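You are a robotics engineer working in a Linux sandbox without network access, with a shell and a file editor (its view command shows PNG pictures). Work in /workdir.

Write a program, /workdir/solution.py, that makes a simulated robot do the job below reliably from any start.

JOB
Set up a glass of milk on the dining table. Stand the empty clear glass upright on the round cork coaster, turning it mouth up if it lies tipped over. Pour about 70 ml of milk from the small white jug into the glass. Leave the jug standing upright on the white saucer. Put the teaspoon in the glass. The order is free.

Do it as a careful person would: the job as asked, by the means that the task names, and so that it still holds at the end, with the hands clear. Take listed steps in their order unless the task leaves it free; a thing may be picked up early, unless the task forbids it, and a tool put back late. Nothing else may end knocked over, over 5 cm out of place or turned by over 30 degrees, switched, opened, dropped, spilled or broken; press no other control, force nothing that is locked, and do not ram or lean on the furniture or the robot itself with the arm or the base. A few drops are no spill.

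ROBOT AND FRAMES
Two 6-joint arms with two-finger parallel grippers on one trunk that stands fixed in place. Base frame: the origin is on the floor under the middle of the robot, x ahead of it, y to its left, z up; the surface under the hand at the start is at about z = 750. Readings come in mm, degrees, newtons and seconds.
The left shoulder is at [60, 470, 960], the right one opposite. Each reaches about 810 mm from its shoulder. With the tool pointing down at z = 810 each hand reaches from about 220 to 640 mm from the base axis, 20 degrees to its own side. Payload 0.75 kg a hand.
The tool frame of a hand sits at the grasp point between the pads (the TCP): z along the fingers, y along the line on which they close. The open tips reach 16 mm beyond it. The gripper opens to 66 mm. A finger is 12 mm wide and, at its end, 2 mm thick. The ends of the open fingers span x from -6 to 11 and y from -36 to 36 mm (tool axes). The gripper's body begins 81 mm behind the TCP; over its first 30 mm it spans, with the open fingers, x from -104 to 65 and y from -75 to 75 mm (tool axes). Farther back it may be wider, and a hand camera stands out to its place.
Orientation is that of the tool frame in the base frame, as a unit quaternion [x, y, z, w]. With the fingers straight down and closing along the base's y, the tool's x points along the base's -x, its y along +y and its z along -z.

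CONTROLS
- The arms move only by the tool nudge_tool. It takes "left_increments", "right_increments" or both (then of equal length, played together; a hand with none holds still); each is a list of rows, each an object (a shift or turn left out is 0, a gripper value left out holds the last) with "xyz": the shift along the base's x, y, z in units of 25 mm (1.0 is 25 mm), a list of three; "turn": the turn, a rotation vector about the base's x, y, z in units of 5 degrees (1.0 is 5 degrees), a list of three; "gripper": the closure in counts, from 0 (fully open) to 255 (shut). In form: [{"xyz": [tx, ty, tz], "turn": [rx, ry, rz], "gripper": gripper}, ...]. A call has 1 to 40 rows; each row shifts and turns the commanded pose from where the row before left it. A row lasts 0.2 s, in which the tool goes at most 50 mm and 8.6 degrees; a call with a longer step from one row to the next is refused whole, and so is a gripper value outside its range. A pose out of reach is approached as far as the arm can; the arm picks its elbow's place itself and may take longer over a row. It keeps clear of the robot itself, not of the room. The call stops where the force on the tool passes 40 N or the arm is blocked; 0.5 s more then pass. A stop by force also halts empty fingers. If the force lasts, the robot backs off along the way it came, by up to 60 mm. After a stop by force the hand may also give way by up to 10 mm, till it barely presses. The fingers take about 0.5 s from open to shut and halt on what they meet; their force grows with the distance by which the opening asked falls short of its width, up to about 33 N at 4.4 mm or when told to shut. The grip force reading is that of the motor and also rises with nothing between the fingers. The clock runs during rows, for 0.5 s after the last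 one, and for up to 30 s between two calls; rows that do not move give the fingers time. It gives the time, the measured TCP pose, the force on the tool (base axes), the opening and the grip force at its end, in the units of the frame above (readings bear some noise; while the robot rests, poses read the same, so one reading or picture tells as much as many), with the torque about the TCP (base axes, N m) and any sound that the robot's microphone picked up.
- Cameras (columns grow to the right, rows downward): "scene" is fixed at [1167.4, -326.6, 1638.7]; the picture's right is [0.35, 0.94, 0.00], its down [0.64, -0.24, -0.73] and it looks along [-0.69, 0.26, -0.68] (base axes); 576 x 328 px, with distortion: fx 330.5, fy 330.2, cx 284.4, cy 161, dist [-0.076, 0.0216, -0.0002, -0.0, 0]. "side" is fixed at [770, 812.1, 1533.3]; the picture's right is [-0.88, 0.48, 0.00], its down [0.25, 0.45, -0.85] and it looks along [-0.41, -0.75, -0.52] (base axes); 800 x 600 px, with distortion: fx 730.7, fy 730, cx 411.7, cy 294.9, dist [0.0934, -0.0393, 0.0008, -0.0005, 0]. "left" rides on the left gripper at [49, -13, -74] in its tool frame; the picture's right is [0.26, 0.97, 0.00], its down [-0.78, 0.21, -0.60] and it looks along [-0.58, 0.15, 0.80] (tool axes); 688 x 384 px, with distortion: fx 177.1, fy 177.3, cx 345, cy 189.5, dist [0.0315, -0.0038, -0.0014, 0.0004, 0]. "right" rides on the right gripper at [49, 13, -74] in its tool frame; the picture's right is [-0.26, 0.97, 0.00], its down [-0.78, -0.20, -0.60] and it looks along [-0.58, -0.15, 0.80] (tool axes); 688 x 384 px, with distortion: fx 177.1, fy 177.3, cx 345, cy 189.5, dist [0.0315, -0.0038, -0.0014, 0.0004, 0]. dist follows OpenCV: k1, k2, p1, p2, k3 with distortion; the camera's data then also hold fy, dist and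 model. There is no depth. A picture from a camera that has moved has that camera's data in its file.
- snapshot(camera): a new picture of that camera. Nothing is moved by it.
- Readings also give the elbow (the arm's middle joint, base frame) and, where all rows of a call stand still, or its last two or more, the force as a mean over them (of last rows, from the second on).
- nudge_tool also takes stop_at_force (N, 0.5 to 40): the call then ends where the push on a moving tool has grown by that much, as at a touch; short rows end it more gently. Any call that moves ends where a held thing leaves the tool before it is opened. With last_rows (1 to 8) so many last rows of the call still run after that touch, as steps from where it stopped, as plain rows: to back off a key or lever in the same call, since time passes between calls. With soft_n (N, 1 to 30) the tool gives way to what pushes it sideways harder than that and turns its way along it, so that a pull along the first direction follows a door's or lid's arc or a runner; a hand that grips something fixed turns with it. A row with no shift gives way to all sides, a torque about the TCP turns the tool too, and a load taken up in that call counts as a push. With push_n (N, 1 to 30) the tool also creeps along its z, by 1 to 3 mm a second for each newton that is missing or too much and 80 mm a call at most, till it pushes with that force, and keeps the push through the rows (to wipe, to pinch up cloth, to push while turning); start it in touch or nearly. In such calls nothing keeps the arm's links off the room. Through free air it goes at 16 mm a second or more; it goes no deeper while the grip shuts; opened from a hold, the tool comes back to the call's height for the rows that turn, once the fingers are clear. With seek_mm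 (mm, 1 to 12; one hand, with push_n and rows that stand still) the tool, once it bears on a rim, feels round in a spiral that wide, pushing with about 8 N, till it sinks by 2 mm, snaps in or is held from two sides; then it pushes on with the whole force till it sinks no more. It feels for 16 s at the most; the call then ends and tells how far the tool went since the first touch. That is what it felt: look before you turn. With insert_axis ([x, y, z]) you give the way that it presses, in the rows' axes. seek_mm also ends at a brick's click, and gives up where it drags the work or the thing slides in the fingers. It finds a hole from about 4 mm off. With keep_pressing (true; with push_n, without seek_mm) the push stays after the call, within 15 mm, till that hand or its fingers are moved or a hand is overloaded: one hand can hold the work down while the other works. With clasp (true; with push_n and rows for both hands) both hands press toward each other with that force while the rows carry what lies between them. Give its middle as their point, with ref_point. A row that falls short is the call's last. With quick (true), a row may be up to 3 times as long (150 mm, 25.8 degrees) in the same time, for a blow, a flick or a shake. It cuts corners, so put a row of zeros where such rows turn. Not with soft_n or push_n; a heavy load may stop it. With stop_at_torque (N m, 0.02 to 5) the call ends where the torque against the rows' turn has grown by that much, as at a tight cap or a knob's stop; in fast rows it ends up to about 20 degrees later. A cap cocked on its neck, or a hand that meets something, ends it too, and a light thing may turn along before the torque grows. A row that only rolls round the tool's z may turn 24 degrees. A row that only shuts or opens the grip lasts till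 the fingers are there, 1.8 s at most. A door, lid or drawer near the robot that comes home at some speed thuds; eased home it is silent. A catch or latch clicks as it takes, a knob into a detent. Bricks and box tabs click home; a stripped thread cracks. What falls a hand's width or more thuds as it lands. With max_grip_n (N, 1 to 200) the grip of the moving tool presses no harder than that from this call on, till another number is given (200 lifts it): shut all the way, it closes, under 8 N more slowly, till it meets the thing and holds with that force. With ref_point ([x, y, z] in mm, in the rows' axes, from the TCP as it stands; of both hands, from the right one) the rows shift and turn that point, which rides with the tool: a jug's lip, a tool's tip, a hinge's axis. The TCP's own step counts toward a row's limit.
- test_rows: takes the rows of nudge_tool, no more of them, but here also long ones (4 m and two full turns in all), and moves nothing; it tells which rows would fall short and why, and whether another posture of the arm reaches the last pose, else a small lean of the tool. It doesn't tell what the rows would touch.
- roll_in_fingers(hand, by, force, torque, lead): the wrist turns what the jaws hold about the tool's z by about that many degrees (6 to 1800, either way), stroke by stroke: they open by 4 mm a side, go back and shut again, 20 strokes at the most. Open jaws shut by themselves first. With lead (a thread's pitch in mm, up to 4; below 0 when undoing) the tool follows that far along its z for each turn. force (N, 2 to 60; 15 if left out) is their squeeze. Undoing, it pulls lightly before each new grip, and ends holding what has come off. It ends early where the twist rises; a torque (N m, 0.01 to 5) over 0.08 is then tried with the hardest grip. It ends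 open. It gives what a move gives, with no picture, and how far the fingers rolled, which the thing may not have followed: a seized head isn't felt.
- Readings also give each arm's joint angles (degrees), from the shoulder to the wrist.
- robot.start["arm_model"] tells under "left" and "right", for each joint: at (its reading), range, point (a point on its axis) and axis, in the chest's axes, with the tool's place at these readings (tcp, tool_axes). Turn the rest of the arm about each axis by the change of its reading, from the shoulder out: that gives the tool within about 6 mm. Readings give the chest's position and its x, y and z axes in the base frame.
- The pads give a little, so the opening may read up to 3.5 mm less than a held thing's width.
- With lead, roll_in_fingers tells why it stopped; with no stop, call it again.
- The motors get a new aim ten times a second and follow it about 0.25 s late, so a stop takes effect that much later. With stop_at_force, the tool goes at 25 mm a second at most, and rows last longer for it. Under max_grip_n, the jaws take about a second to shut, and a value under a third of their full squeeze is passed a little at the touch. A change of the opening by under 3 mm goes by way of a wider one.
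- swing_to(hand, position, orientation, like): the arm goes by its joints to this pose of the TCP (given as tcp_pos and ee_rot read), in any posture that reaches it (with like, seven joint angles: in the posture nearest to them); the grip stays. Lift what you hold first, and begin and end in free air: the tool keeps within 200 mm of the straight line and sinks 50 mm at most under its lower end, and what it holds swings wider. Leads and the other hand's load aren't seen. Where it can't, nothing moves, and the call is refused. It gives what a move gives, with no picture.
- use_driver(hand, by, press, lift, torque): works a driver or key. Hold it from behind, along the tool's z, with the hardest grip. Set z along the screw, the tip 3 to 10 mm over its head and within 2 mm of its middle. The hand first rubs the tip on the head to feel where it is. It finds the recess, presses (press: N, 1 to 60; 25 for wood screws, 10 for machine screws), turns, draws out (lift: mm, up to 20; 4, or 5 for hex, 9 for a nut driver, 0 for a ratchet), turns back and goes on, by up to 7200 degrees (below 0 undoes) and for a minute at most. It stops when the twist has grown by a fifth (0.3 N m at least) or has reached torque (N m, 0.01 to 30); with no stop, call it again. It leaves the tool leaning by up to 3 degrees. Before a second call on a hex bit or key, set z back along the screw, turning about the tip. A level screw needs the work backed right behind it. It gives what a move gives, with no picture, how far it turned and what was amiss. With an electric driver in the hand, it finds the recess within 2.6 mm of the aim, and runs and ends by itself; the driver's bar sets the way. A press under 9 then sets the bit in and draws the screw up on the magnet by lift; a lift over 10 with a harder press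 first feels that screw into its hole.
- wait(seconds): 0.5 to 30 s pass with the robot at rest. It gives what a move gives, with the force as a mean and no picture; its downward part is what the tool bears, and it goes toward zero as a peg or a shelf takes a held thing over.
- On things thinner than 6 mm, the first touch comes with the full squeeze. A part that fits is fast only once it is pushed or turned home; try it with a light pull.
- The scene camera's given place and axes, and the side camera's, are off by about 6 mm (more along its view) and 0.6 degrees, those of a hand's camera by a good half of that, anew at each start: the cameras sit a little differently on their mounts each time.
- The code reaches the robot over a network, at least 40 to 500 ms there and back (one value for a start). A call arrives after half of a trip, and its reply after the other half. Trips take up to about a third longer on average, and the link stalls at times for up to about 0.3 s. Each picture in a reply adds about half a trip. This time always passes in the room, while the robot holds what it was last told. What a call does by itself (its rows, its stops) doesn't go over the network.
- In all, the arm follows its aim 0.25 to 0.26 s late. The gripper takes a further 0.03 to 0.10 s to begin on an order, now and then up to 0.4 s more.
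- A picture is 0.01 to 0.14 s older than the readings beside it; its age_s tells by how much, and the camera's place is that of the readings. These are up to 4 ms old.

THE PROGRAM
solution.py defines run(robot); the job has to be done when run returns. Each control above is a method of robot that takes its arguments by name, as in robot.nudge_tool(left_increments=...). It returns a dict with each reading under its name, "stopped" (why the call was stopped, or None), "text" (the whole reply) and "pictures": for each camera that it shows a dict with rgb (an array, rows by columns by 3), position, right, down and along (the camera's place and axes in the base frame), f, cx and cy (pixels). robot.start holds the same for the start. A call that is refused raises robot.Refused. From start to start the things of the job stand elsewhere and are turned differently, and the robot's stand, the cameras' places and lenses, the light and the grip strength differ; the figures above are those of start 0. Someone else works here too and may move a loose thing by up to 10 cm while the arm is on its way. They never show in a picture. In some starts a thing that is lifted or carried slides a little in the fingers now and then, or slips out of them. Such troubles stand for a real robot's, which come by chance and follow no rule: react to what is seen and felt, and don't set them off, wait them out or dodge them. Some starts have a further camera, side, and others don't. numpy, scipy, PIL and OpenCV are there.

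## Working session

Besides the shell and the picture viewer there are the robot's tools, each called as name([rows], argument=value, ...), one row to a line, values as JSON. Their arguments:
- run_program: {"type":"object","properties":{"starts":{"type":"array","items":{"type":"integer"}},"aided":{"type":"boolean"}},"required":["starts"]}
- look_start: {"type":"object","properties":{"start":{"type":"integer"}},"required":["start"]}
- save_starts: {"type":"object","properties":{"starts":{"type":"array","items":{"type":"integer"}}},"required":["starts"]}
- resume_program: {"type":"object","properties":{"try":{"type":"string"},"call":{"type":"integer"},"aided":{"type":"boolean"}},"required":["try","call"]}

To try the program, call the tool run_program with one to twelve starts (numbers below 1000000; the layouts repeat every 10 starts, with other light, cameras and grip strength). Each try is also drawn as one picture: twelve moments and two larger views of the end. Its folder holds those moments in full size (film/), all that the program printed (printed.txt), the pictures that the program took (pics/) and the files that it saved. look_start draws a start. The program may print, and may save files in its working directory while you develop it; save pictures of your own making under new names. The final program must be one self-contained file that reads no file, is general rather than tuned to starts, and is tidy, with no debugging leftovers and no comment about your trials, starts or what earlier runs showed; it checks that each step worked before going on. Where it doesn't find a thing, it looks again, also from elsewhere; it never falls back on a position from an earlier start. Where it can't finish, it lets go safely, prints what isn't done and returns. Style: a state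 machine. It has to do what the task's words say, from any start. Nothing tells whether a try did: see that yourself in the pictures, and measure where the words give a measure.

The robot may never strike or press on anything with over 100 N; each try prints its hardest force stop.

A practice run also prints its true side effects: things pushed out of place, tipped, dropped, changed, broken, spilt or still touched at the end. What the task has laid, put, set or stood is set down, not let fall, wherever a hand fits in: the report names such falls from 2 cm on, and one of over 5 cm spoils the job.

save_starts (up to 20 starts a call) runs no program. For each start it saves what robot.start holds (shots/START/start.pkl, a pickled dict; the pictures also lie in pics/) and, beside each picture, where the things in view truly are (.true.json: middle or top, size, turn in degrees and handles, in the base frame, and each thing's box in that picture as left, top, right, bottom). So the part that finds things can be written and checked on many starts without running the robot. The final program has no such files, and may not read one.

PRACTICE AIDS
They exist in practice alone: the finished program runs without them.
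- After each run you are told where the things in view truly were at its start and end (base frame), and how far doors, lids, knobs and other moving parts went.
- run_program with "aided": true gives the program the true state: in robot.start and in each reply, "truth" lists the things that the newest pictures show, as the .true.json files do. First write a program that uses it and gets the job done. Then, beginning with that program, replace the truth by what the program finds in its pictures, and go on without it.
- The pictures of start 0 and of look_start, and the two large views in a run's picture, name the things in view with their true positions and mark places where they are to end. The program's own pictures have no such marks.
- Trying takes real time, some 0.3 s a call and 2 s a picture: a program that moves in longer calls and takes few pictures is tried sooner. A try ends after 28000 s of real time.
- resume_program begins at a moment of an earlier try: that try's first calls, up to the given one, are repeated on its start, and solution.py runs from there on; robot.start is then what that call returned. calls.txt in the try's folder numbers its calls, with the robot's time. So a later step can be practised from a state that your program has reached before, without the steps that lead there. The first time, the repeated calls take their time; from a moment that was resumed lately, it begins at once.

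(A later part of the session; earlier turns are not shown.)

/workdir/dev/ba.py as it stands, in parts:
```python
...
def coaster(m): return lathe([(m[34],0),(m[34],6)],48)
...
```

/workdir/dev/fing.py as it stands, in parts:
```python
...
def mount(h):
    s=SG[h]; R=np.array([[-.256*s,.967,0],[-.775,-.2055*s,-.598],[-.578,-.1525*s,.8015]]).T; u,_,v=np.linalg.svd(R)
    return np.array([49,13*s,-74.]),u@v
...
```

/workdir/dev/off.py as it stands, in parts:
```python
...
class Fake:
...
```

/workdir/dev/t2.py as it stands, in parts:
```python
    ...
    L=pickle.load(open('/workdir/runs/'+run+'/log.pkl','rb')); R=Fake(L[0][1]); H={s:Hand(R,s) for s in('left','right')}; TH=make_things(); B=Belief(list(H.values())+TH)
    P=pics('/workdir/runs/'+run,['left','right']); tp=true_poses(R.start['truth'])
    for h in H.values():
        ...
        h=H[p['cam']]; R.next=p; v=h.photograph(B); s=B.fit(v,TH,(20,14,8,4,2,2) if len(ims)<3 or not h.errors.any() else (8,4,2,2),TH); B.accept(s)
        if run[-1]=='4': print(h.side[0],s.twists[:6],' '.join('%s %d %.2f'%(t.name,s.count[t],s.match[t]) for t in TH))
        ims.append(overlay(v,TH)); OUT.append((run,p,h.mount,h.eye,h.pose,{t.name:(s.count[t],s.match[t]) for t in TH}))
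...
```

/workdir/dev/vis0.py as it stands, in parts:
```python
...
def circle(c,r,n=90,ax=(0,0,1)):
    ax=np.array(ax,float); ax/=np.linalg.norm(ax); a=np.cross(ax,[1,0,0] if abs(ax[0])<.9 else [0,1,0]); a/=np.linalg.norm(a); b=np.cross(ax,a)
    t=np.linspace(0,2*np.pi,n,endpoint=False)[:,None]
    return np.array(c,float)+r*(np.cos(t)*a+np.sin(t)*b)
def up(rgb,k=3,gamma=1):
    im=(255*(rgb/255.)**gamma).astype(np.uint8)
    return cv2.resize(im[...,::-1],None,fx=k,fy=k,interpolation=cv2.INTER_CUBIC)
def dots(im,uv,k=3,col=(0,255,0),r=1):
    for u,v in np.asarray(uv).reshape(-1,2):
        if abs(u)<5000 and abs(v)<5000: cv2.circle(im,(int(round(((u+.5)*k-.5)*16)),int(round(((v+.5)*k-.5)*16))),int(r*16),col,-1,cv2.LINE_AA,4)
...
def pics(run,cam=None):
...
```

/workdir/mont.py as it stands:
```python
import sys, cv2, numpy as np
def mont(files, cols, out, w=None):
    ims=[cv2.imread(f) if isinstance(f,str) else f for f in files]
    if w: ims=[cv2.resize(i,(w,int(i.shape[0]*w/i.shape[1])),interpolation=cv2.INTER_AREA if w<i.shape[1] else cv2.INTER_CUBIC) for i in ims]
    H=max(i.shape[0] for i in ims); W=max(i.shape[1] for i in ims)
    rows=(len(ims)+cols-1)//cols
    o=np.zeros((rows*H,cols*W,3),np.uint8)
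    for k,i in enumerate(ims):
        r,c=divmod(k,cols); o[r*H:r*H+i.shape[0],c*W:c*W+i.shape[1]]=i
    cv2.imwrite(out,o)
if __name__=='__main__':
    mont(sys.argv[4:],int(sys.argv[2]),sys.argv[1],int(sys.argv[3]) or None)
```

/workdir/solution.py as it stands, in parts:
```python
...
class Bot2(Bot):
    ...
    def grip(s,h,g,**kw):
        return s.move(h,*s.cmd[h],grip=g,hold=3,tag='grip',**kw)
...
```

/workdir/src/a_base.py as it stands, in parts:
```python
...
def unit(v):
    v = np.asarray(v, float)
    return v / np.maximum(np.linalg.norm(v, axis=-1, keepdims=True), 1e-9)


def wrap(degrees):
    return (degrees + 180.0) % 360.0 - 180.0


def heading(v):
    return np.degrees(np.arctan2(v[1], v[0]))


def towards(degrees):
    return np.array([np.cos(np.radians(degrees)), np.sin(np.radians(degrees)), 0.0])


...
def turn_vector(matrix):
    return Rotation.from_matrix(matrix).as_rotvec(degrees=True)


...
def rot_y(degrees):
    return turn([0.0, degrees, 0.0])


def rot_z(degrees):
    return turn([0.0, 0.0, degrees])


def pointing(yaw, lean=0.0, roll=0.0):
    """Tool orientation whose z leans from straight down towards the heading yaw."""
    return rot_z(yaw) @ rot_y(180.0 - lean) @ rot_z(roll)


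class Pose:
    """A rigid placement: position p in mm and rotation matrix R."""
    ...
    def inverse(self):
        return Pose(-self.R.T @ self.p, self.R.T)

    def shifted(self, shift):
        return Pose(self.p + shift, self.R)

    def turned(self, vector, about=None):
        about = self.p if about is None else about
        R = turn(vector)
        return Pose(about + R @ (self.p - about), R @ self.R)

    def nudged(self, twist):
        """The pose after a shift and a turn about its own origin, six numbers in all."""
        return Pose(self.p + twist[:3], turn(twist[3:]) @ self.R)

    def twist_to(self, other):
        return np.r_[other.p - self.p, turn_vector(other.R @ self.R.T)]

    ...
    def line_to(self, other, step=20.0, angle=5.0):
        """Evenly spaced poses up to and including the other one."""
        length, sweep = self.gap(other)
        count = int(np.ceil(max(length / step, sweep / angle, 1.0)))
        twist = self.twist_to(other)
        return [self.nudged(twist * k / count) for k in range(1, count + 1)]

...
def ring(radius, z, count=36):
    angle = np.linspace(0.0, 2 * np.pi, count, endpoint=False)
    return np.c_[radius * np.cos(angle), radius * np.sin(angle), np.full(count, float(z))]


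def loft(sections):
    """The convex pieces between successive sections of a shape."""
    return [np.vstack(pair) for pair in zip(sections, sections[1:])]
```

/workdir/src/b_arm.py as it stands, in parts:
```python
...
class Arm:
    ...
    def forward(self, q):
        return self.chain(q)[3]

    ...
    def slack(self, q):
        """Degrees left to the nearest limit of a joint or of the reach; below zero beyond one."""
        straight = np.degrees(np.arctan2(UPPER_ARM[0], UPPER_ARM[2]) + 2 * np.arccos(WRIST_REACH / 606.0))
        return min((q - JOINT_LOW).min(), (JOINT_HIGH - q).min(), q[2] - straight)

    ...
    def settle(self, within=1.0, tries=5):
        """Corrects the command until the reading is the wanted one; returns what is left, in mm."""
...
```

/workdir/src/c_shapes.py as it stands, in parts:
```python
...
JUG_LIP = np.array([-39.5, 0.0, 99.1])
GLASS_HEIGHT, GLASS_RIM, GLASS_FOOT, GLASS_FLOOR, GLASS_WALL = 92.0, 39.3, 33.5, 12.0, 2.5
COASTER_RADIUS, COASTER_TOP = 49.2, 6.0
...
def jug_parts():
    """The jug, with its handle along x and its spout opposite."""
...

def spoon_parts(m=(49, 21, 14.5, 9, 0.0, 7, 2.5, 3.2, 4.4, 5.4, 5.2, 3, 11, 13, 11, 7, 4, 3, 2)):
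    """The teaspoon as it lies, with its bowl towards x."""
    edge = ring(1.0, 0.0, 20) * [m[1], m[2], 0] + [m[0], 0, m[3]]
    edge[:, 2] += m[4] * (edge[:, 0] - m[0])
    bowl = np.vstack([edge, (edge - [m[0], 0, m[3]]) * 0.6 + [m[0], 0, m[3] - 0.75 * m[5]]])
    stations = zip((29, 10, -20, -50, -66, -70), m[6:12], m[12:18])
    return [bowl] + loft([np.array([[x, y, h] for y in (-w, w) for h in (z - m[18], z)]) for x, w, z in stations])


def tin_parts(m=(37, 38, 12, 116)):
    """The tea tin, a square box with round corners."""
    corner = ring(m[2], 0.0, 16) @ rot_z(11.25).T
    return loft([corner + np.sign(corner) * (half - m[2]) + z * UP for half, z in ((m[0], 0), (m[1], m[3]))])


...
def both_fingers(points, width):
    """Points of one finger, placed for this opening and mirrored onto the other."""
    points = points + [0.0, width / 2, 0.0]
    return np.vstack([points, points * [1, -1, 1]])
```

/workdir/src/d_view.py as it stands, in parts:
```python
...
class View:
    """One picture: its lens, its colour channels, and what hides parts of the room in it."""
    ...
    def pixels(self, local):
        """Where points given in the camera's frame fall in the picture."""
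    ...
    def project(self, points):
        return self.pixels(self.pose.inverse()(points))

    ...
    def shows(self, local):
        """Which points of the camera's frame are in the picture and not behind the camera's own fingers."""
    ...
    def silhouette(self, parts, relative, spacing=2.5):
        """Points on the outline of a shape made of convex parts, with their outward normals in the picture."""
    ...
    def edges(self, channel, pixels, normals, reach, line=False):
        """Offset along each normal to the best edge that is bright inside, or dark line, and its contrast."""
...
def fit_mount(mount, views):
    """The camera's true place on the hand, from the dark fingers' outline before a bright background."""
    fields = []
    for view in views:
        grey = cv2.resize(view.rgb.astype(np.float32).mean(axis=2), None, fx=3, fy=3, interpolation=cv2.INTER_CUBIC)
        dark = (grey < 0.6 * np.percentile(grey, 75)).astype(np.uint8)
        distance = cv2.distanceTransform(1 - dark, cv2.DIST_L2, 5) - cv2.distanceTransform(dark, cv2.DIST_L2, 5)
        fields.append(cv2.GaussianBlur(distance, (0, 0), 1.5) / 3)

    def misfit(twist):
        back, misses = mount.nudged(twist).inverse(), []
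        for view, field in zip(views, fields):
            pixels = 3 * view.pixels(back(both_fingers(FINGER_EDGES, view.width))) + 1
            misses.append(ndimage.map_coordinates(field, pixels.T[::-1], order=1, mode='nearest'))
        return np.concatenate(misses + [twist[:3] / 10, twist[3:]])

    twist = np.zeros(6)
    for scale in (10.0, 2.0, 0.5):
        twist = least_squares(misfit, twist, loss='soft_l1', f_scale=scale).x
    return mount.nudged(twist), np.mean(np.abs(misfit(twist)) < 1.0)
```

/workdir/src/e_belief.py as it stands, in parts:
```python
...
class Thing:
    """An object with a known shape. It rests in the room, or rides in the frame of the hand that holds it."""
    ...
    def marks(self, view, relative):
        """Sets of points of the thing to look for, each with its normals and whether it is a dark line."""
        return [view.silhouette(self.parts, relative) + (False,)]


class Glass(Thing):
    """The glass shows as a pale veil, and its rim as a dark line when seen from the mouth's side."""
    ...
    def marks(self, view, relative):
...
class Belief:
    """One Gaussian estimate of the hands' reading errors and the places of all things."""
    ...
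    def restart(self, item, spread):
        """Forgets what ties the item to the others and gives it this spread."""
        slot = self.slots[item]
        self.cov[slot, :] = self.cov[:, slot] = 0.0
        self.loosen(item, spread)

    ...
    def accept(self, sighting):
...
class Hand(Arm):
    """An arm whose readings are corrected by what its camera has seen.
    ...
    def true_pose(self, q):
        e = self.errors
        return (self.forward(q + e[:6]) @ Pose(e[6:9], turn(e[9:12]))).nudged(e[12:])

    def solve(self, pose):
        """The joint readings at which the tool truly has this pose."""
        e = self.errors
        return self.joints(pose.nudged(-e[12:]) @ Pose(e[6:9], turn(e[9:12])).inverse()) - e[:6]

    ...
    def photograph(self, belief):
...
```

View /workdir/viz/a.png

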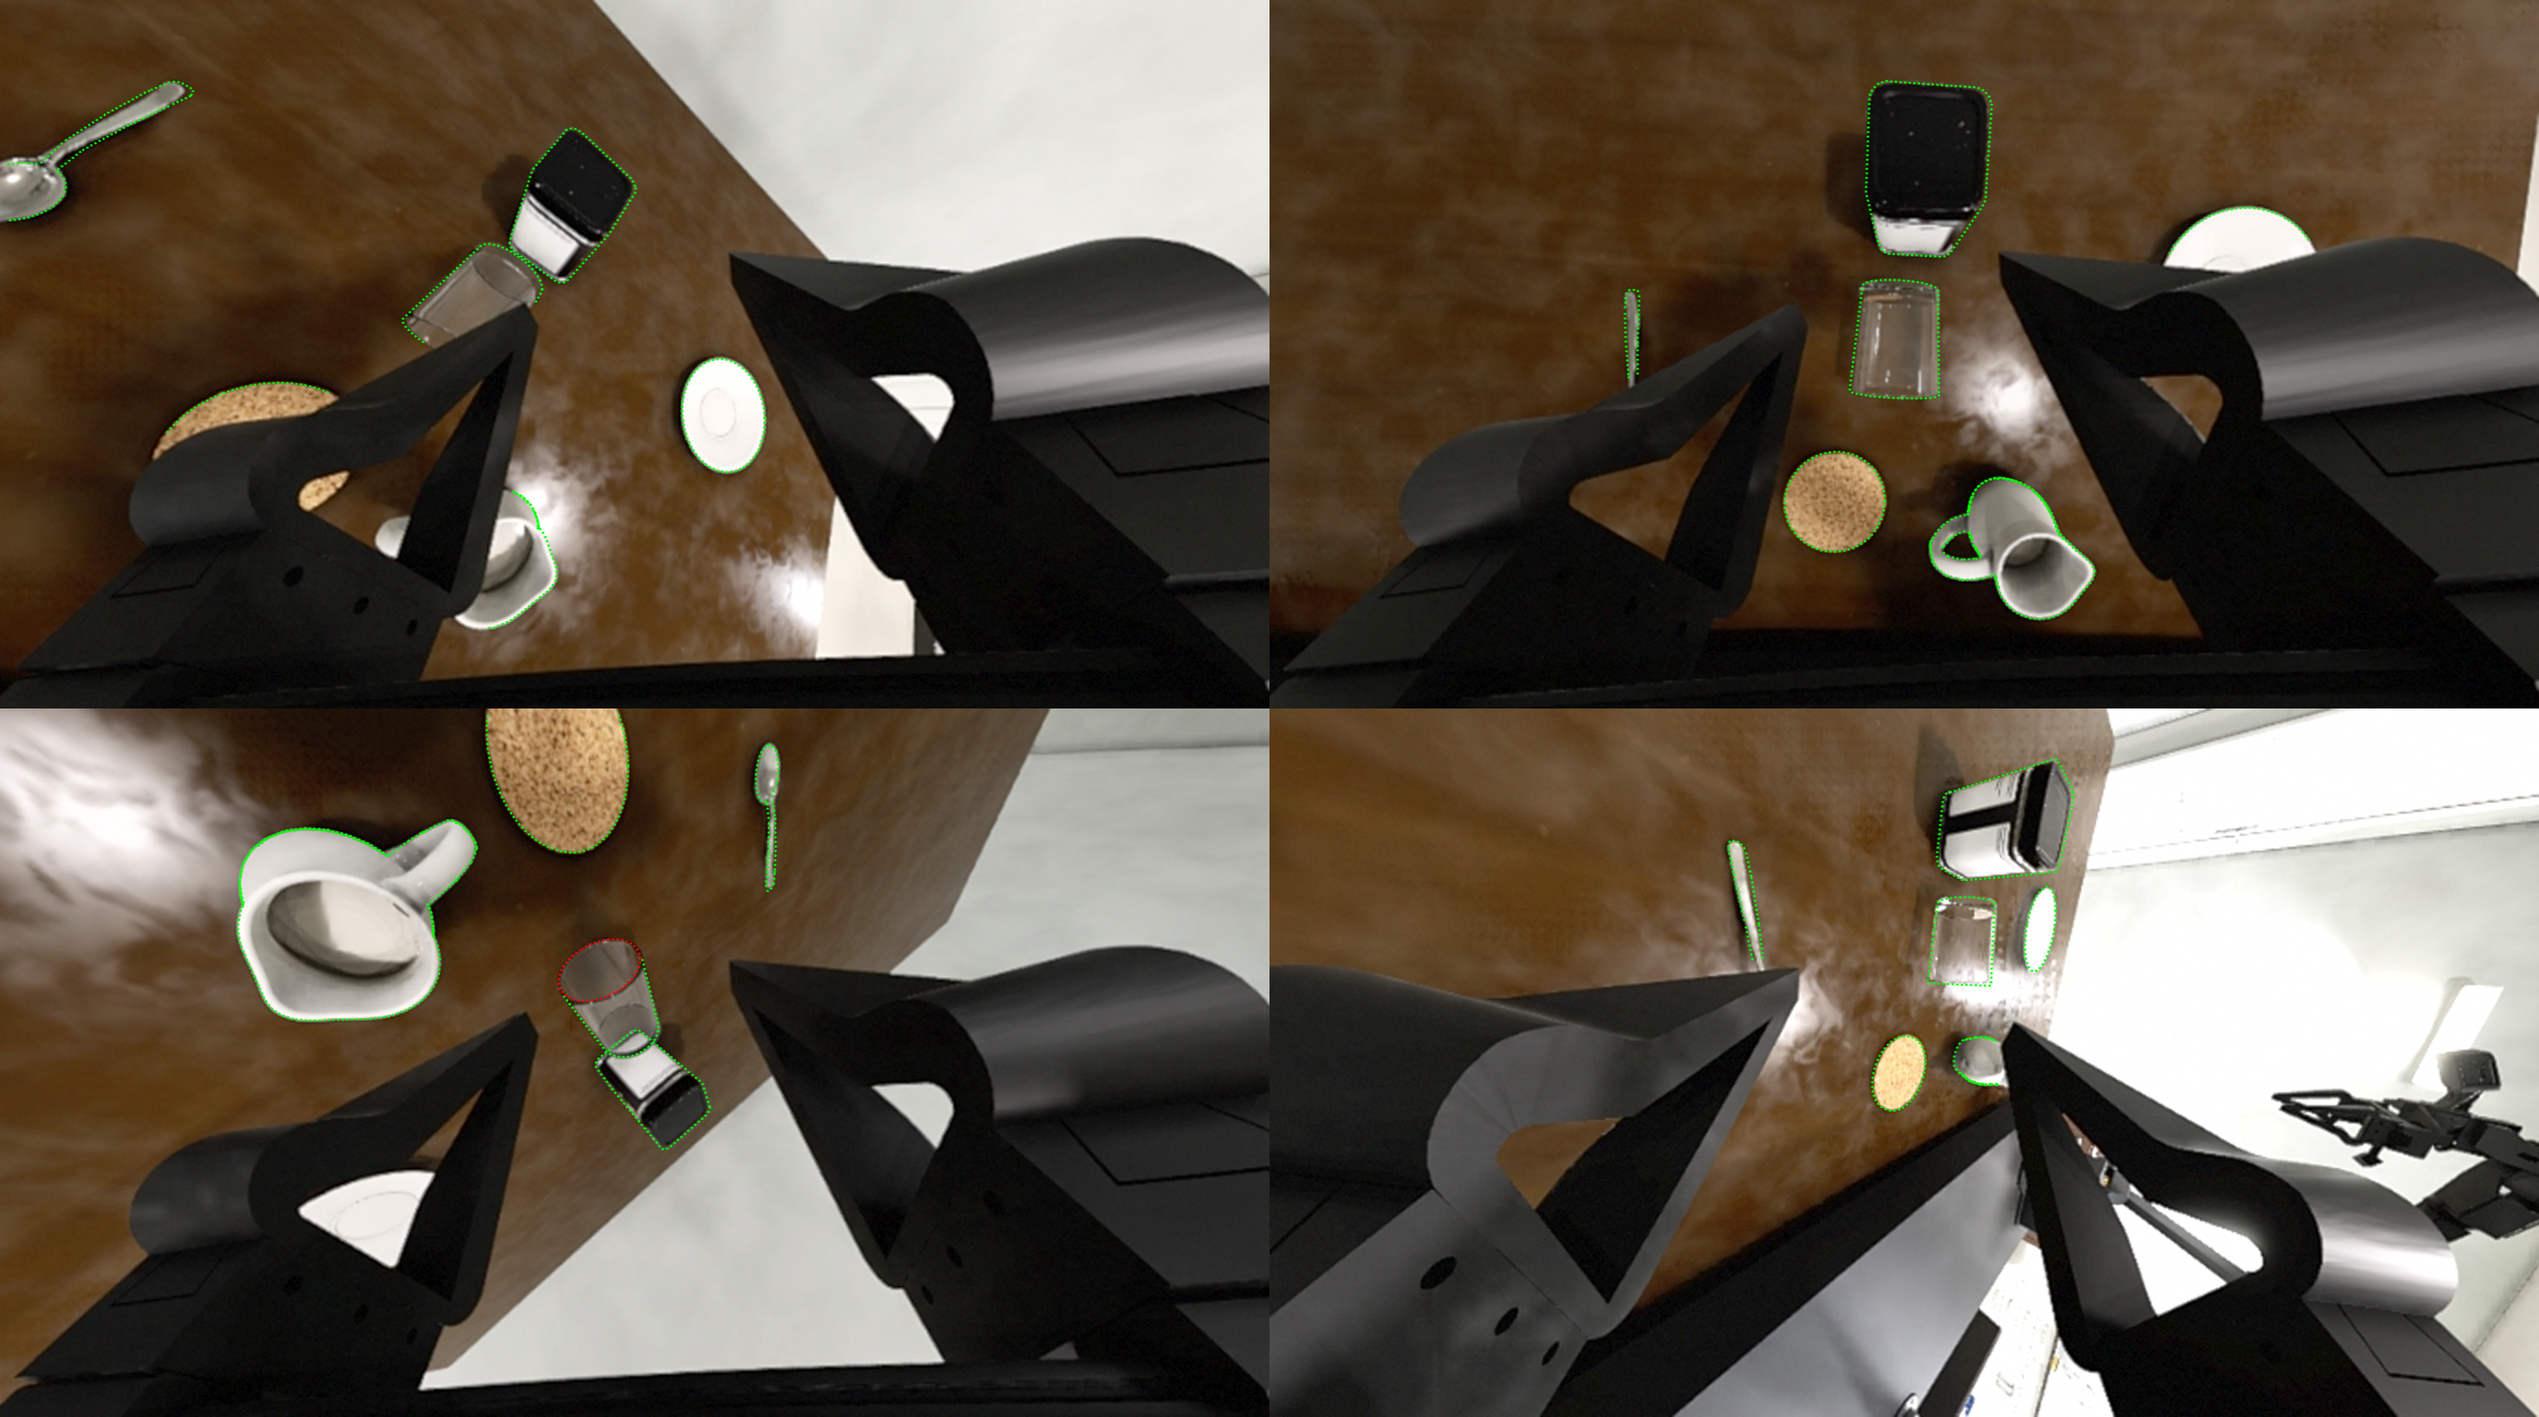

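```bash
cd /workdir/dev; sed -i "s/tp=true_poses(R.start\['truth'\])/tp=true_poses(sum([p['truth'] for p in P],[]))/; s/if run\[-1\]=='4': print(h.side/if 0: print(h.side/" t2.py; python t2.py | tail -11; cat > t3.py <<'E'
from off import *
ims=[]
for run in ['005_start1','005_start24','005_start36']:
    L=pickle.load(open('/workdir/runs/'+run+'/log.pkl','rb')); R=Fake(L[0][1]); P=pics('/workdir/runs/'+run,['left','right'])
    for s in ('left','right'):
        h=Hand(R,s); V=[]
        for p in [p for p in P if p['cam']==h.side and p['tag']=='cal'][:3:2]: h.width=p['read'][h.side+'_gripper_width']; V.append(View(p,h))
        m,q=fit_mount(h.mount,V); v=V[0]; im=up(v.rgb,1); dots(im,v.pixels(m.inverse()(both_fingers(FINGER_EDGES,v.width))),1); ims.append(im)
        print(q,np.percentile(v.rgb.mean(2),[25,50,60,75,90]))
mont(ims,2,'/workdir/viz/a.png')
E
python t3.py
cat > t4.py <<'E'
from off import *
O=pickle.load(open('t2.pkl','rb')); fin={o[0]:o[1] for o in O if len(o)==2}
class C: pass
VS=[]
for o in O:
    if len(o)==2: continue
    run,p,m,e,t,q=o
    if sum(q[k][0]*q[k][1] for k in('jug','saucer','coaster'))<120: continue
    c=C(); c.eye=Pose(*e); c.mount=Pose(*m); c.width=66; VS.append((run,View(p,c)))
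runs=list(fin)
def fitshape(name,make,m0,sig,ch,thr,place=None):
    m0=np.array(m0,float); n=len(m0); x=np.r_[m0,np.zeros(3*len(runs))]; x0=x.copy(); S=np.r_[sig,[4,4,3]*len(runs)]
    def pose(x,run):
        d=x[n+3*runs.index(run):][:3]; P=Pose(*fin[run][name]).nudged(np.r_[d[0],d[1],0,0,0,d[2]])
        return place(P,x[:n]) if place else P
    for it,reach in enumerate((3,3,2,2,2)):
        M=[]
        for run,v in VS:
            parts=make(x[:n]); rel=v.pose.inverse()@pose(x,run); X,N=v.silhouette(parts,rel)
            if len(X)<5: continue
            ok=v.shows(rel(X)); 
            if name=='glass' and unit(rel.inverse().p-92*UP)[2]>.3: ok&=X[:,2]<x[2]-2
            X,N=X[ok],N[ok]
            if len(X)<10: continue
            uv=v.pixels(rel(X)); off,c=v.edges(ch,uv,N,reach); ok=c>thr
            if not ok.any(): continue
            A=np.vstack(parts); d=np.linalg.norm(X[ok][:,None]-A,axis=2); w=1/(d+.3)**3; w/=w.sum(1,keepdims=True)
            M.append((run,v,X[ok],N[ok],(uv+off[:,None]*N)[ok],w,A))
        def f(y):
            A=np.vstack(make(y[:n]))
            return np.concatenate([((v.project(pose(y,run)(X+w@(A-A0)))-U)*N).sum(1) for run,v,X,N,U,w,A0 in M]+[(y-x0)/S*.7])
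        r=least_squares(f,x,loss='cauchy',f_scale=.6,max_nfev=6); x=r.x
    print(name,x[:n].round(1).tolist(),x[n:],np.mean(np.abs(r.fun)<1),len(r.fun))
fitshape('spoon',spoon_parts,spoon_parts.__defaults__[0],[2,2,1,3,.1,2,1,1,1,1,1,1,3,3,3,3,3,3,.5],'white',.06)
fitshape('tin',tin_parts,tin_parts.__defaults__[0],[3,3,3,3],'plain',.04)
def pl(P,m):
    R=rot_z(heading(P.R[:,2]))@rot_y(90-np.degrees(np.arctan((m[1]-m[0])/m[2]))-m[3]); return Pose([P.p[0],P.p[1],750+m[0]*abs(R[2,0])+m[4]],R)
fitshape('glass',lambda m:loft([ring(m[0],0,48),ring(m[1],m[2],48)]),[33.5,39.3,92,0,0],[2,2,2,1,1],'white',.035,pl)
E
python t4.py
```

```text
left [ 4.47 -1.03 -1.62  0.41  0.15  0.28] 0.9492753623188406 0.20309758186340332
right [-1.08 -1.4   1.1  -0.24  0.18  0.09] 0.8913043478260869 0.17727398872375488
3.7401771545410156
saucer [4.13 3.91 0.   0.   0.   0.  ]
coaster [2.83 2.02 0.   0.   0.   0.  ]
jug [5.26 3.09 0.   0.   0.   0.61]
glass [ 1.95  3.11  0.    0.   -0.   -0.02]
spoon [ 0.56  1.83  0.    0.    0.   -0.67]
tin [1.31 3.54 0.   0.   0.   0.72]
[ 0.37  0.76 -0.6  -0.09  0.7   0.48 -2.19  0.27  0.8  -0.63 -0.51  0.27  0.71 -0.25 -0.53 -0.08 -0.09  0.02]
[ 1.05  0.26 -0.13 -1.49 -2.01 -0.19 -1.46  0.64  0.66  0.29 -0.24 -0.11 -0.26 -1.05 -1.35 -0.   -0.19  0.21]
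0.9710144927536232 [ 10.33 111.   156.33 172.   186.  ]
0.4492753623188406 [ 16.67 180.   203.   211.67 218.67]
0.9855072463768116 [ 15.   161.67 185.67 208.33 237.  ]
0.9782608695652174 [ 10.67 139.   164.67 186.33 200.33]
0.9492753623188406 [  9.33 119.33 147.   162.67 168.  ]
0.8913043478260869 [  6.33 127.67 144.   152.   160.33]
spoon [45.3, 22.7, 14.5, 9.7, -0.0, 8.8, 4.3, 1.8, 3.2, 4.2, 4.6, 3.0, 13.4, 13.9, 8.4, 3.1, 4.0, 2.6, 1.9] [ 1.84 -2.71 -0.68 -3.07 -0.73  0.6   1.01  1.54  0.54] 0.9160881376396016 3313
tin [38.7, 37.3, 16.3, 115.6] [ 2.02 -1.27 -0.31 -0.77  0.64  0.02 -0.23 -1.31  1.28] 0.6502380952380953 4200
glass [33.9, 38.2, 92.0, 0.3, 0.3] [ 1.47 -1.74  0.25 -0.75  0.31  0.26 -0.35 -3.02 -1.14] 0.7157923952262004 3603
```

View /workdir/viz/a.png

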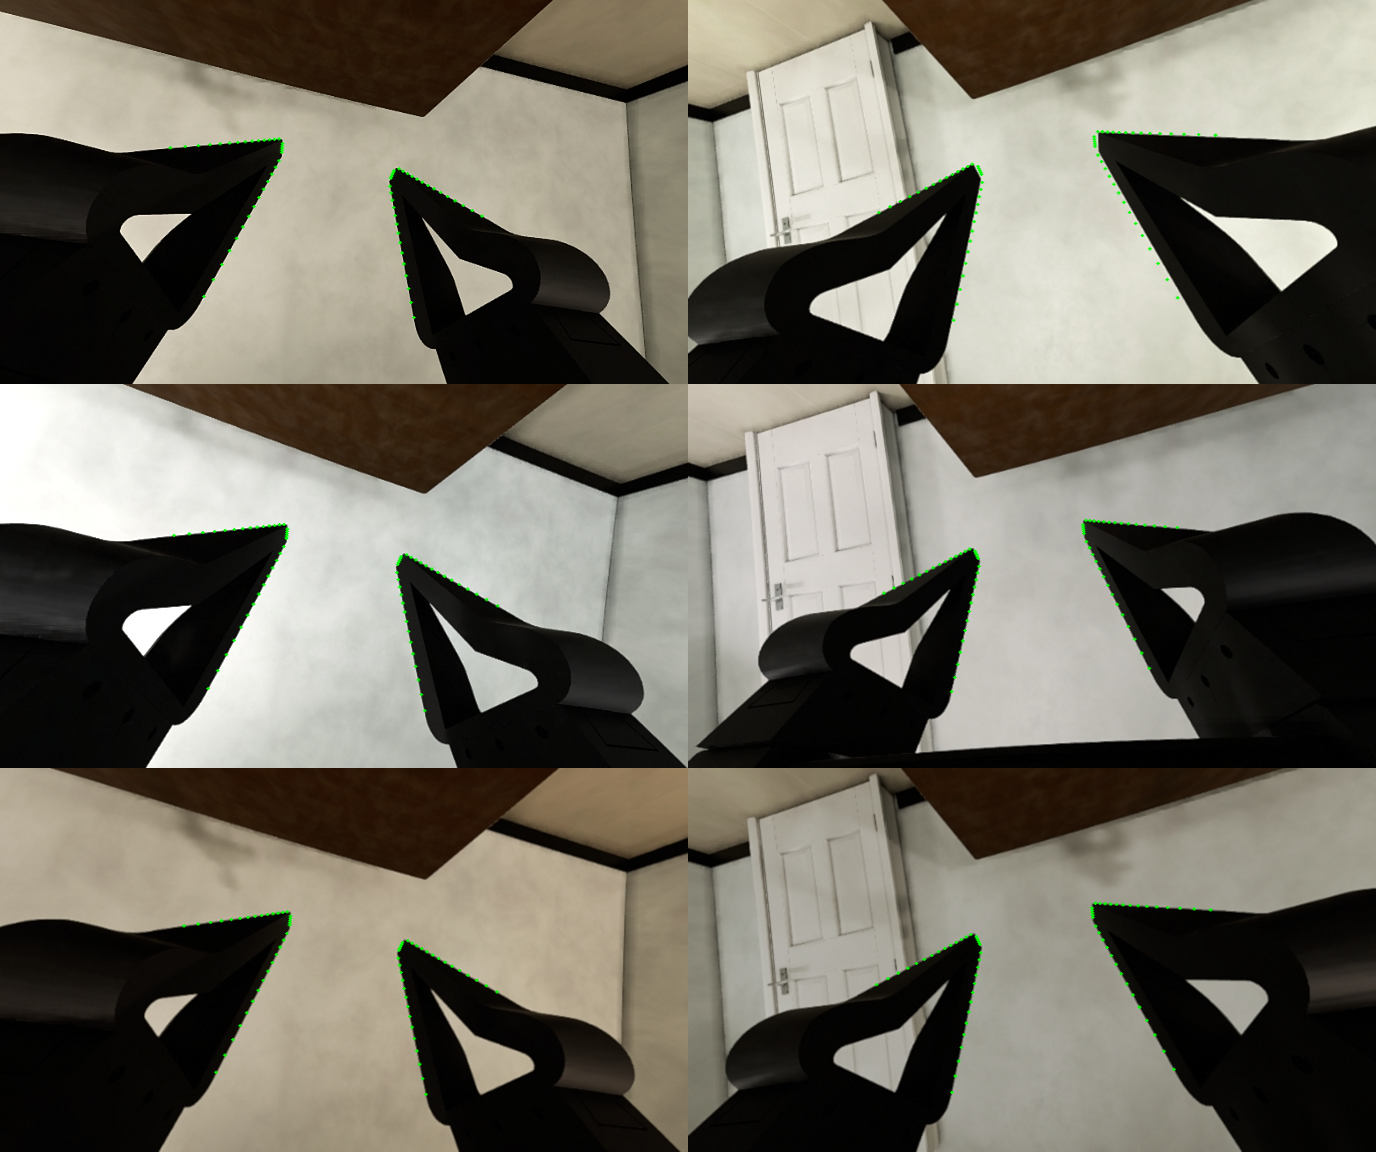

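```bash
cd /workdir; python - <<'E'
s=open('src/d_view.py').read()
s=s.replace("cv2.GaussianBlur(distance, (0, 0), 1.5) / 3","cv2.GaussianBlur(distance.astype(float), (0, 0), 1.5) / 3").replace("0.6 * np.percentile","0.56 * np.percentile").replace("[twist[:3] / 10, twist[3:]]","[twist[:3] / 8, 1.5 * twist[3:]]")
open('src/d_view.py','w').write(s)
s=open('src/c_shapes.py').read()
s=s.replace("(49, 21, 14.5, 9, 0.0, 7, 2.5, 3.2, 4.4, 5.4, 5.2, 3, 11, 13, 11, 7, 4, 3, 2)","(46.3, 22.9, 14.5, 9.7, 0.0, 9.5, 3.2, 2.0, 3.2, 4.3, 4.6, 3.0, 13.0, 13.8, 8.6, 3.6, 3.2, 2.8, 2)").replace("(37, 38, 12, 116)","(38.5, 37.5, 15, 116)").replace("92.0, 39.3, 33.5,","92.0, 38.6, 33.9,")
open('src/c_shapes.py','w').write(s)
E
cd dev; python t3.py; python t2.py | grep -E "left|right"
cat > hx.py <<'E'


# ---- experiment harness
import pickle, traceback
np.set_printoptions(suppress=True,linewidth=220,precision=1)
class Log:
    def __init__(s,robot): s.robot=robot; s.start=robot.start; s.Refused=robot.Refused; s.log=[('start',robot.start,None)]; s.tag=''; s.out=open('notes.txt','w')
    def __getattr__(s,name):
        f=getattr(s.robot,name)
        def call(**kw):
            r=f(**kw); s.log.append((s.tag,r,{'call':name,'kw':kw})); return r
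        return call
    def truth(s): return [t for tag,r,c in s.log for t in r.get('truth',[]) or []][::-1]
    def true(s,name): return next(t for t in s.truth() if t['name']==name)
    def note(s,*a): print('[%d %.0fs]'%(len(s.log)-1,next(r['time_s'] for t,r,c in s.log[::-1] if 'time_s' in r)),*a,file=s.out,flush=True)
    def save(s): pickle.dump(s.log,open('log.pkl','wb'))
def lying(c,hd):
    R=rot_z(hd)@rot_y(90-np.degrees(np.arctan((GLASS_RIM-GLASS_FOOT)/92))); p=np.array([c[0],c[1],0.])-46*R[:,2]; p[2]=750+GLASS_FOOT*abs(R[2,0]); return Pose(p,R)
def true_poses(T):
    T={t['name']:t for t in T[::-1]}; o={}
    if 'milk jug' in T: j=T['milk jug']; o['jug']=Pose(np.r_[j['centre'][:2],j['centre'][2]-50]-18.1*towards(j['yaw']),rot_z(j['yaw']))
    for n in('saucer','coaster'):
        if n in T: o[n]=Pose(np.r_[T[n]['top'][:2],750])
    if 'teaspoon' in T: t=T['teaspoon']; o['spoon']=Pose(np.r_[t['centre'][:2],750],rot_z(t['yaw']))
    if 'lid' in T: o['tin']=Pose(np.r_[T['lid']['centre'][:2],750],rot_z(T['lid']['yaw']))
    if 'tumbler' in T: g=T['tumbler']; o['glass']=lying(g['centre'],180) if g['tilt']>45 else Pose(np.r_[g['centre'][:2],g['centre'][2]-46])
    return o
def overlay(view,things,k=2,gamma=.7):
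    im=cv2.resize((255*(view.rgb/255.)**gamma).astype(np.uint8)[...,::-1],None,fx=k,fy=k,interpolation=cv2.INTER_CUBIC)
    for t in things:
        if t.place is None: continue
        rel=view.pose.inverse()@t.pose
        for X,N,line in t.marks(view,rel):
            if len(X):
                c=rel(X)
                for u,v in view.pixels(c[view.shows(c)]): cv2.circle(im,(int(((u+.5)*k-.5)*16),int(((v+.5)*k-.5)*16)),11,(0,0,255) if line else (0,255,0),-1,cv2.LINE_AA,4)
    return im
class X:
    def __init__(s,robot):
        s.r=Log(robot); s.L,s.R=Hand(s.r,'left'),Hand(s.r,'right'); s.n=0
        s.T=[Thing('saucer',loft([ring(73.8,16.3,48),ring(75.3,18.3,48)]),'white',.06),Thing('coaster',loft([ring(49.2,0,48),ring(49.2,6,48)]),'red',.06),Thing('jug',jug_parts(),'white',.06),Glass(),Thing('spoon',spoon_parts(),'white',.06),Thing('tin',tin_parts(),'plain',.04)]
        s.saucer,s.coaster,s.jug,s.glass,s.spoon,s.tin=s.T; s.B=Belief([s.L,s.R]+s.T)
        tp=true_poses(robot.start['truth']); tp.setdefault('tin',Pose([600,-100,750]))
        for h in (s.L,s.R): s.B.restart(h,h.SPREAD)
        for t in s.T: t.place=tp[t.name]; s.B.restart(t,[3,3,0,0,0,0 if t.name in('saucer','coaster') else 15 if t.name=='glass' else 3])
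    def cal(s,h):
        s.swing(h,Pose([450,-470*h.sign,1170],pointing(0,50)),0); V=[h.photograph(s.B)]; h.grip(24); V.append(h.photograph(s.B)); h.grip(66)
        h.mount,q=fit_mount(h.mount,V); s.r.note('mount',h.given_mount.twist_to(h.mount),q)
    def swing(s,h,pose,within=1.5,**kw):
        q0,q1=h.wanted,h.solve(pose); s.r.note('swing',h.side,q1,h.slack(q1)); assert h.slack(q1)>-3; n=2
        while True:
            Q=np.linspace(q0,q1,n+1); P=[h.forward(q) for q in Q]
            if max(max(a.gap(b)[0]/28,a.gap(b)[1]/6) for a,b in zip(P,P[1:]))<1: break
            n+=1
        h.run(Q[1:],**kw); s.fin(h,within)
    def fin(s,h,within):
        e0=h.forward(h.wanted).twist_to(h.reading); n=len(s.r.log)
        if within: h.settle(within)
        s.r.note('  ',h.side,'err',e0,'->',len(s.r.log)-n,h.forward(h.wanted).twist_to(h.reading),'bias',h.bias,'w',h.width,h.squeeze)
    def glide(s,h,pose,within=1.,step=12,angle=3,**kw):
        s.path(h,h.true_pose(h.wanted).line_to(pose,step,angle),within,**kw)
    def path(s,h,poses,within=1.,**kw):
        Q=[h.solve(p) for p in poses]; assert min(h.slack(q) for q in Q)>-5,Q
        assert np.abs(np.diff([h.wanted]+Q,axis=0)).max()<35,Q
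        h.run(Q,**kw); s.fin(h,within)
    def look(s,h,tag='',reaches=(8,4,2,2),things=None):
        s.r.tag=tag; v=h.photograph(s.B); T=things or [t for t in s.T if t.place is not None]; g=s.B.fit(v,T,reaches,T); s.B.accept(g); s.n+=1
        s.r.log[-1][2].update(eye=(h.eye.p,h.eye.R),tool=(h.pose.p,h.pose.R),mount=(h.mount.p,h.mount.R),poses={t.name:(t.pose.p,t.pose.R) for t in T})
        s.r.note('look',s.n,tag,h.side,g.twists[:6],' '.join('%s %d %.2f'%(t.name,g.count[t],g.match[t]) for t in T if g.count[t])); cv2.imwrite('o%03d.jpg'%s.n,overlay(v,T)); return g
    def show(s,name,thing):
        t=s.r.true(name); s.r.note('   TRUE',name,t['centre'],'yaw',t['yaw'],'tilt',t['tilt'],'| est',thing.pose(thing.middle),'yaw %.1f tilt %.1f'%(thing.pose.yaw,thing.pose.tilt))
    def take(s,h,t): t.place=h.pose.inverse()@t.pose; t.holder=h; s.B.restart(t,[3,3,3,4,4,4])
    def drop(s,t):
        P=t.pose; t.holder=None; t.place=Pose(np.r_[P.p[:2],s.rest],rot_z(P.yaw)); s.B.restart(t,[3,3,0,0,0,3 if t is not s.glass else 0])
    def lower(s,h,t,z,extra=6):
        """step down till the readings stall"""
        h.settle(1.); goal=h.true_pose(h.wanted); bias=h.bias.copy()
        for k in range(14):
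            goal=goal.shifted([0,0,-3]); h.run([h.solve(goal)]); h.bias=bias.copy()
            lag=h.pose.p[2]-goal.p[2]; low=t.pose(t.corners)[:,2].min()-z
            s.r.note('    down low %.1f lag %.1f'%(low,lag),goal.twist_to(h.pose),s.r.log[-1][1][h.side+'_wrist_force'])
            if lag>extra and low<6: break
def run(robot):
    x=X(robot)
    try: experiment(x)
    except Exception: x.r.note(traceback.format_exc()); print(traceback.format_exc()[-600:])
    x.r.save()
E
cat > e4.py <<'E'
def experiment(x):
    L,R=x.L,x.R
    for h in (L,R):
        x.cal(h)
    for p,Rm in (([380,-330,1050],pointing(-60,10)),([380,-200,1000],pointing(0,0)),([400,-250,980],pointing(40,30,90))):
        x.swing(R,Pose(p,Rm),0); x.look(R,'survey',(20,14,8,4,2,2))
    for p,Rm in (([380,200,1050],pointing(-60,0)),([380,100,1000],pointing(-40,10)),([400,150,980],pointing(-60,30,-90))):
        x.swing(L,Pose(p,Rm),0); x.look(L,'survey',(20,14,8,4,2,2))
    x.swing(L,Pose([330,170,1090],pointing(-50,75,0)),0)
    for roll in (-120,-90,-60,-30,0,30,60,90):
        x.swing(R,Pose([480,-130,980],pointing(39,0,roll)),0); x.look(R,'hull'); x.look(L,'hull')
    R.grip(24)
    for roll in (90,45,0):
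        x.swing(R,Pose([480,-130,980],pointing(39,0,roll)),0); x.look(R,'hull'); x.look(L,'hull')
    R.grip(66)
    x.swing(L,Pose([400,230,900],pointing(-90,50,0)),0); x.look(L)
    def grasp(back=0,pitch=20):
        G=x.glass.pose; hd=heading(-G.R[:,2]); wall=G([-GLASS_RIM+2,0,92-22]); Rm=pointing(hd,90-pitch,-90)
        return Pose(wall-(16+back)*Rm[:,2]-3*Rm[:,0],Rm)
    x.swing(R,grasp(70).shifted([0,0,110])); x.look(R,'pre'); x.glide(R,grasp(70)); x.look(R,'pre'); R.grip(30)
    x.glide(R,grasp(40)); x.look(R,'pre'); x.look(L); x.glide(R,grasp(20),step=6); x.glide(R,grasp(0),step=6); x.look(R,'at'); x.look(L); x.show('tumbler',x.glass)
    R.grip(0); x.fin(R,0); x.take(R,x.glass); x.B.restart(x.glass,[3,3,3,8,8,8]); x.look(R,'held',(14,8,4,2,2)); x.look(L); x.show('tumbler',x.glass); x.r.note(x.glass.place.p,x.glass.place.R)
    x.glide(R,grasp(0).shifted([0,0,0]) if 0 else R.true_pose(R.wanted).shifted([-10,0,40]),step=6); x.B.restart(x.glass,[4,4,4,8,8,8]); x.look(R,'held',(14,8,4,2,2)); x.look(L); x.show('tumbler',x.glass); x.r.note(x.glass.place.p,x.glass.place.R.round(3).tolist())
    def upright(p,hd):
        G=x.glass.pose; ax=G.R[:,2]; v=np.cross(ax,UP); v=unit(v)*np.degrees(np.arccos(ax[2])); T=R.pose.turned(v); T=T.turned([0,0,hd]); return T.shifted(p-(T@x.glass.place).p)
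    x.glide(R,upright(np.array([400,-60,800.]),0),step=10,angle=4); x.B.restart(x.glass,[3,3,3,3,3,3]); x.look(R,'held'); x.look(L); x.show('tumbler',x.glass); x.r.note(x.glass.place.p,x.glass.place.R.round(3).tolist())
    x.glide(R,upright(x.coaster.pose.p+[0,0,30],0),step=10); x.look(R,'held'); x.look(L); x.show('tumbler',x.glass)
    x.glide(R,upright(x.coaster.pose.p+[0,0,16],0),step=4); x.lower(R,x.glass,756); x.look(R,'down'); x.look(L); x.show('tumbler',x.glass)
    x.rest=756; x.drop(x.glass); R.grip(24); x.fin(R,0); x.look(R,'open'); x.show('tumbler',x.glass); R.wanted=R.q
    x.glide(R,R.pose.shifted([0,0,50]),step=6); x.look(R); x.look(L); x.show('tumbler',x.glass); R.grip(66)
    x.glide(R,R.pose.shifted([0,0,60]))
    def jg(up=0):
        J=x.jug.pose; Rm=pointing(J.yaw+x.side*90,0); return Pose(J([52,0,69+16+up])-3*Rm[:,0],Rm)
    x.side=min((1,-1),key=lambda s:abs(wrap(x.jug.pose.yaw+s*90-50)))
    x.swing(R,jg(90)); x.look(R,'jug'); x.glide(R,jg(45)); x.look(R,'jug'); x.glide(R,jg(25),step=6); x.look(R,'jug'); x.glide(R,jg(0),step=6); x.look(R,'jug'); x.show('milk jug',x.jug)
    R.grip(0); x.fin(R,0); x.take(R,x.jug); x.look(R,'held'); x.show('milk jug',x.jug); x.r.note(x.jug.place.p,turn_vector(x.jug.place.R))
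    x.glide(R,R.true_pose(R.wanted).shifted([0,0,25]),step=5); x.B.restart(x.jug,[3,3,3,4,4,4]); x.look(R,'held'); x.show('milk jug',x.jug); x.r.note(x.jug.place.p,turn_vector(x.jug.place.R))
    T=R.true_pose(R.wanted); n=x.jug.pose.R[:,1]
    x.glide(R,T.shifted([0,0,40]).turned(-35*n),step=5,angle=2); x.B.restart(x.jug,[3,3,3,4,4,4]); x.look(R,'held'); x.show('milk jug',x.jug); x.r.note(x.jug.place.p,turn_vector(x.jug.place.R))
    x.glide(R,T,step=5,angle=2); x.look(R,'held'); x.show('milk jug',x.jug)
    x.glide(R,T.shifted([0,0,-14]),step=4); x.lower(R,x.jug,750,12); x.look(R,'down'); x.show('milk jug',x.jug)
    x.rest=750; x.drop(x.jug); R.grip(66); x.fin(R,0); x.look(R,'open'); x.show('milk jug',x.jug); R.wanted=R.q
    x.glide(R,jg(60),step=6); x.look(R); x.show('milk jug',x.jug)
E
cat > ../mk.sh <<'E'
#!/bin/bash
cd /workdir; cat src/[a-e]_*.py dev/hx.py dev/$1.py > solution.py
E
chmod +x ../mk.sh; ../mk.sh e4
```

```text
0.9927536231884058 [ 10.33 111.   156.33 172.   186.  ]
0.9202898550724637 [ 16.67 180.   203.   211.67 218.67]
0.9782608695652174 [ 15.   161.67 185.67 208.33 237.  ]
0.9637681159420289 [ 10.67 139.   164.67 186.33 200.33]
0.927536231884058 [  9.33 119.33 147.   162.67 168.  ]
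0.9057971014492754 [  6.33 127.67 144.   152.   160.33]
left [ 2.8   4.21 -3.76  0.01  0.49 -0.11] 0.9927536231884058 0.10956859588623047
right [-1.56 -2.85  5.05 -0.26 -0.08 -0.21] 0.9202898550724637 0.11691880226135254
left [ 1.74  0.51 -0.69  0.25  0.21 -0.01] 0.9782608695652174 0.17116451263427734
right [ 1.28  3.01 -5.35 -0.11  0.11 -0.15] 0.9637681159420289 0.12118005752563477
left [ 4.36 -1.31 -1.6   0.31  0.22  0.16] 0.927536231884058 0.15812397003173828
right [-1.3  -1.54  1.45 -0.26  0.31  0.05] 0.9057971014492754 0.1163637638092041
```

run_program(starts=[6], aided=true)

```text
start 6: the program ran to its end; ended at 31 s after 22 calls; force stops 0; side effects: none; picture: runs/006_start6/film.png
truly, at the start (base frame, mm): tumbler middle [479.0, -86.0, 788.0], turned 82.0 degrees; coaster top [338.0, 3.0, 756.0], turned -60.0 degrees; milk jug middle [362.0, -296.0, 800.0], turned 108.0 degrees; saucer top [543.0, -270.0, 756.0], turned -91.0 degrees; teaspoon middle [578.0, 70.0, 757.0], turned 74.0 degrees; lid middle [600.0, -100.0, 857.0], turned 0.0 degrees
truly, at the end (base frame, mm): tumbler middle [479.0, -86.0, 788.0], turned 82.0 degrees; coaster top [338.0, 3.0, 756.0], turned -60.0 degrees; milk jug middle [362.0, -296.0, 800.0], turned 108.0 degrees; saucer top [543.0, -270.0, 756.0], turned -91.0 degrees; teaspoon middle [578.0, 70.0, 757.0], turned 74.0 degrees; saucer middle [543.0, -270.0, 760.0], turned -91.0 degrees; coaster middle [338.0, 3.0, 753.0], turned -60.0 degrees; lid middle [600.0, -100.0, 857.0], turned 0.0 degrees; tea tin middle [600.0, -100.0, 806.0], turned 0.0 degrees
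Traceback (most recent call last):
  File "solution.py", line 765, in run
    try: experiment(x)
         ~~~~~~~~~~^^^
  File "solution.py", line 776, in experiment
    x.swing(L,Pose([330,170,1090],pointing(-50,75,0)),0)
    ~~~~~~~^^^^^^^^^^^^^^^^^^^^^^^^^^^^^^^^^^^^^^^^^^^^^
  File "solution.py", line 730, in swing
    q0,q1=h.wanted,h.solve(pose); s.r.note('swing',h.side,q1,h.slack(q1)); assert h.slack(q1)>-3; n=2
                                                                                  ^^^^^^^^^^^^^^
AssertionError
```

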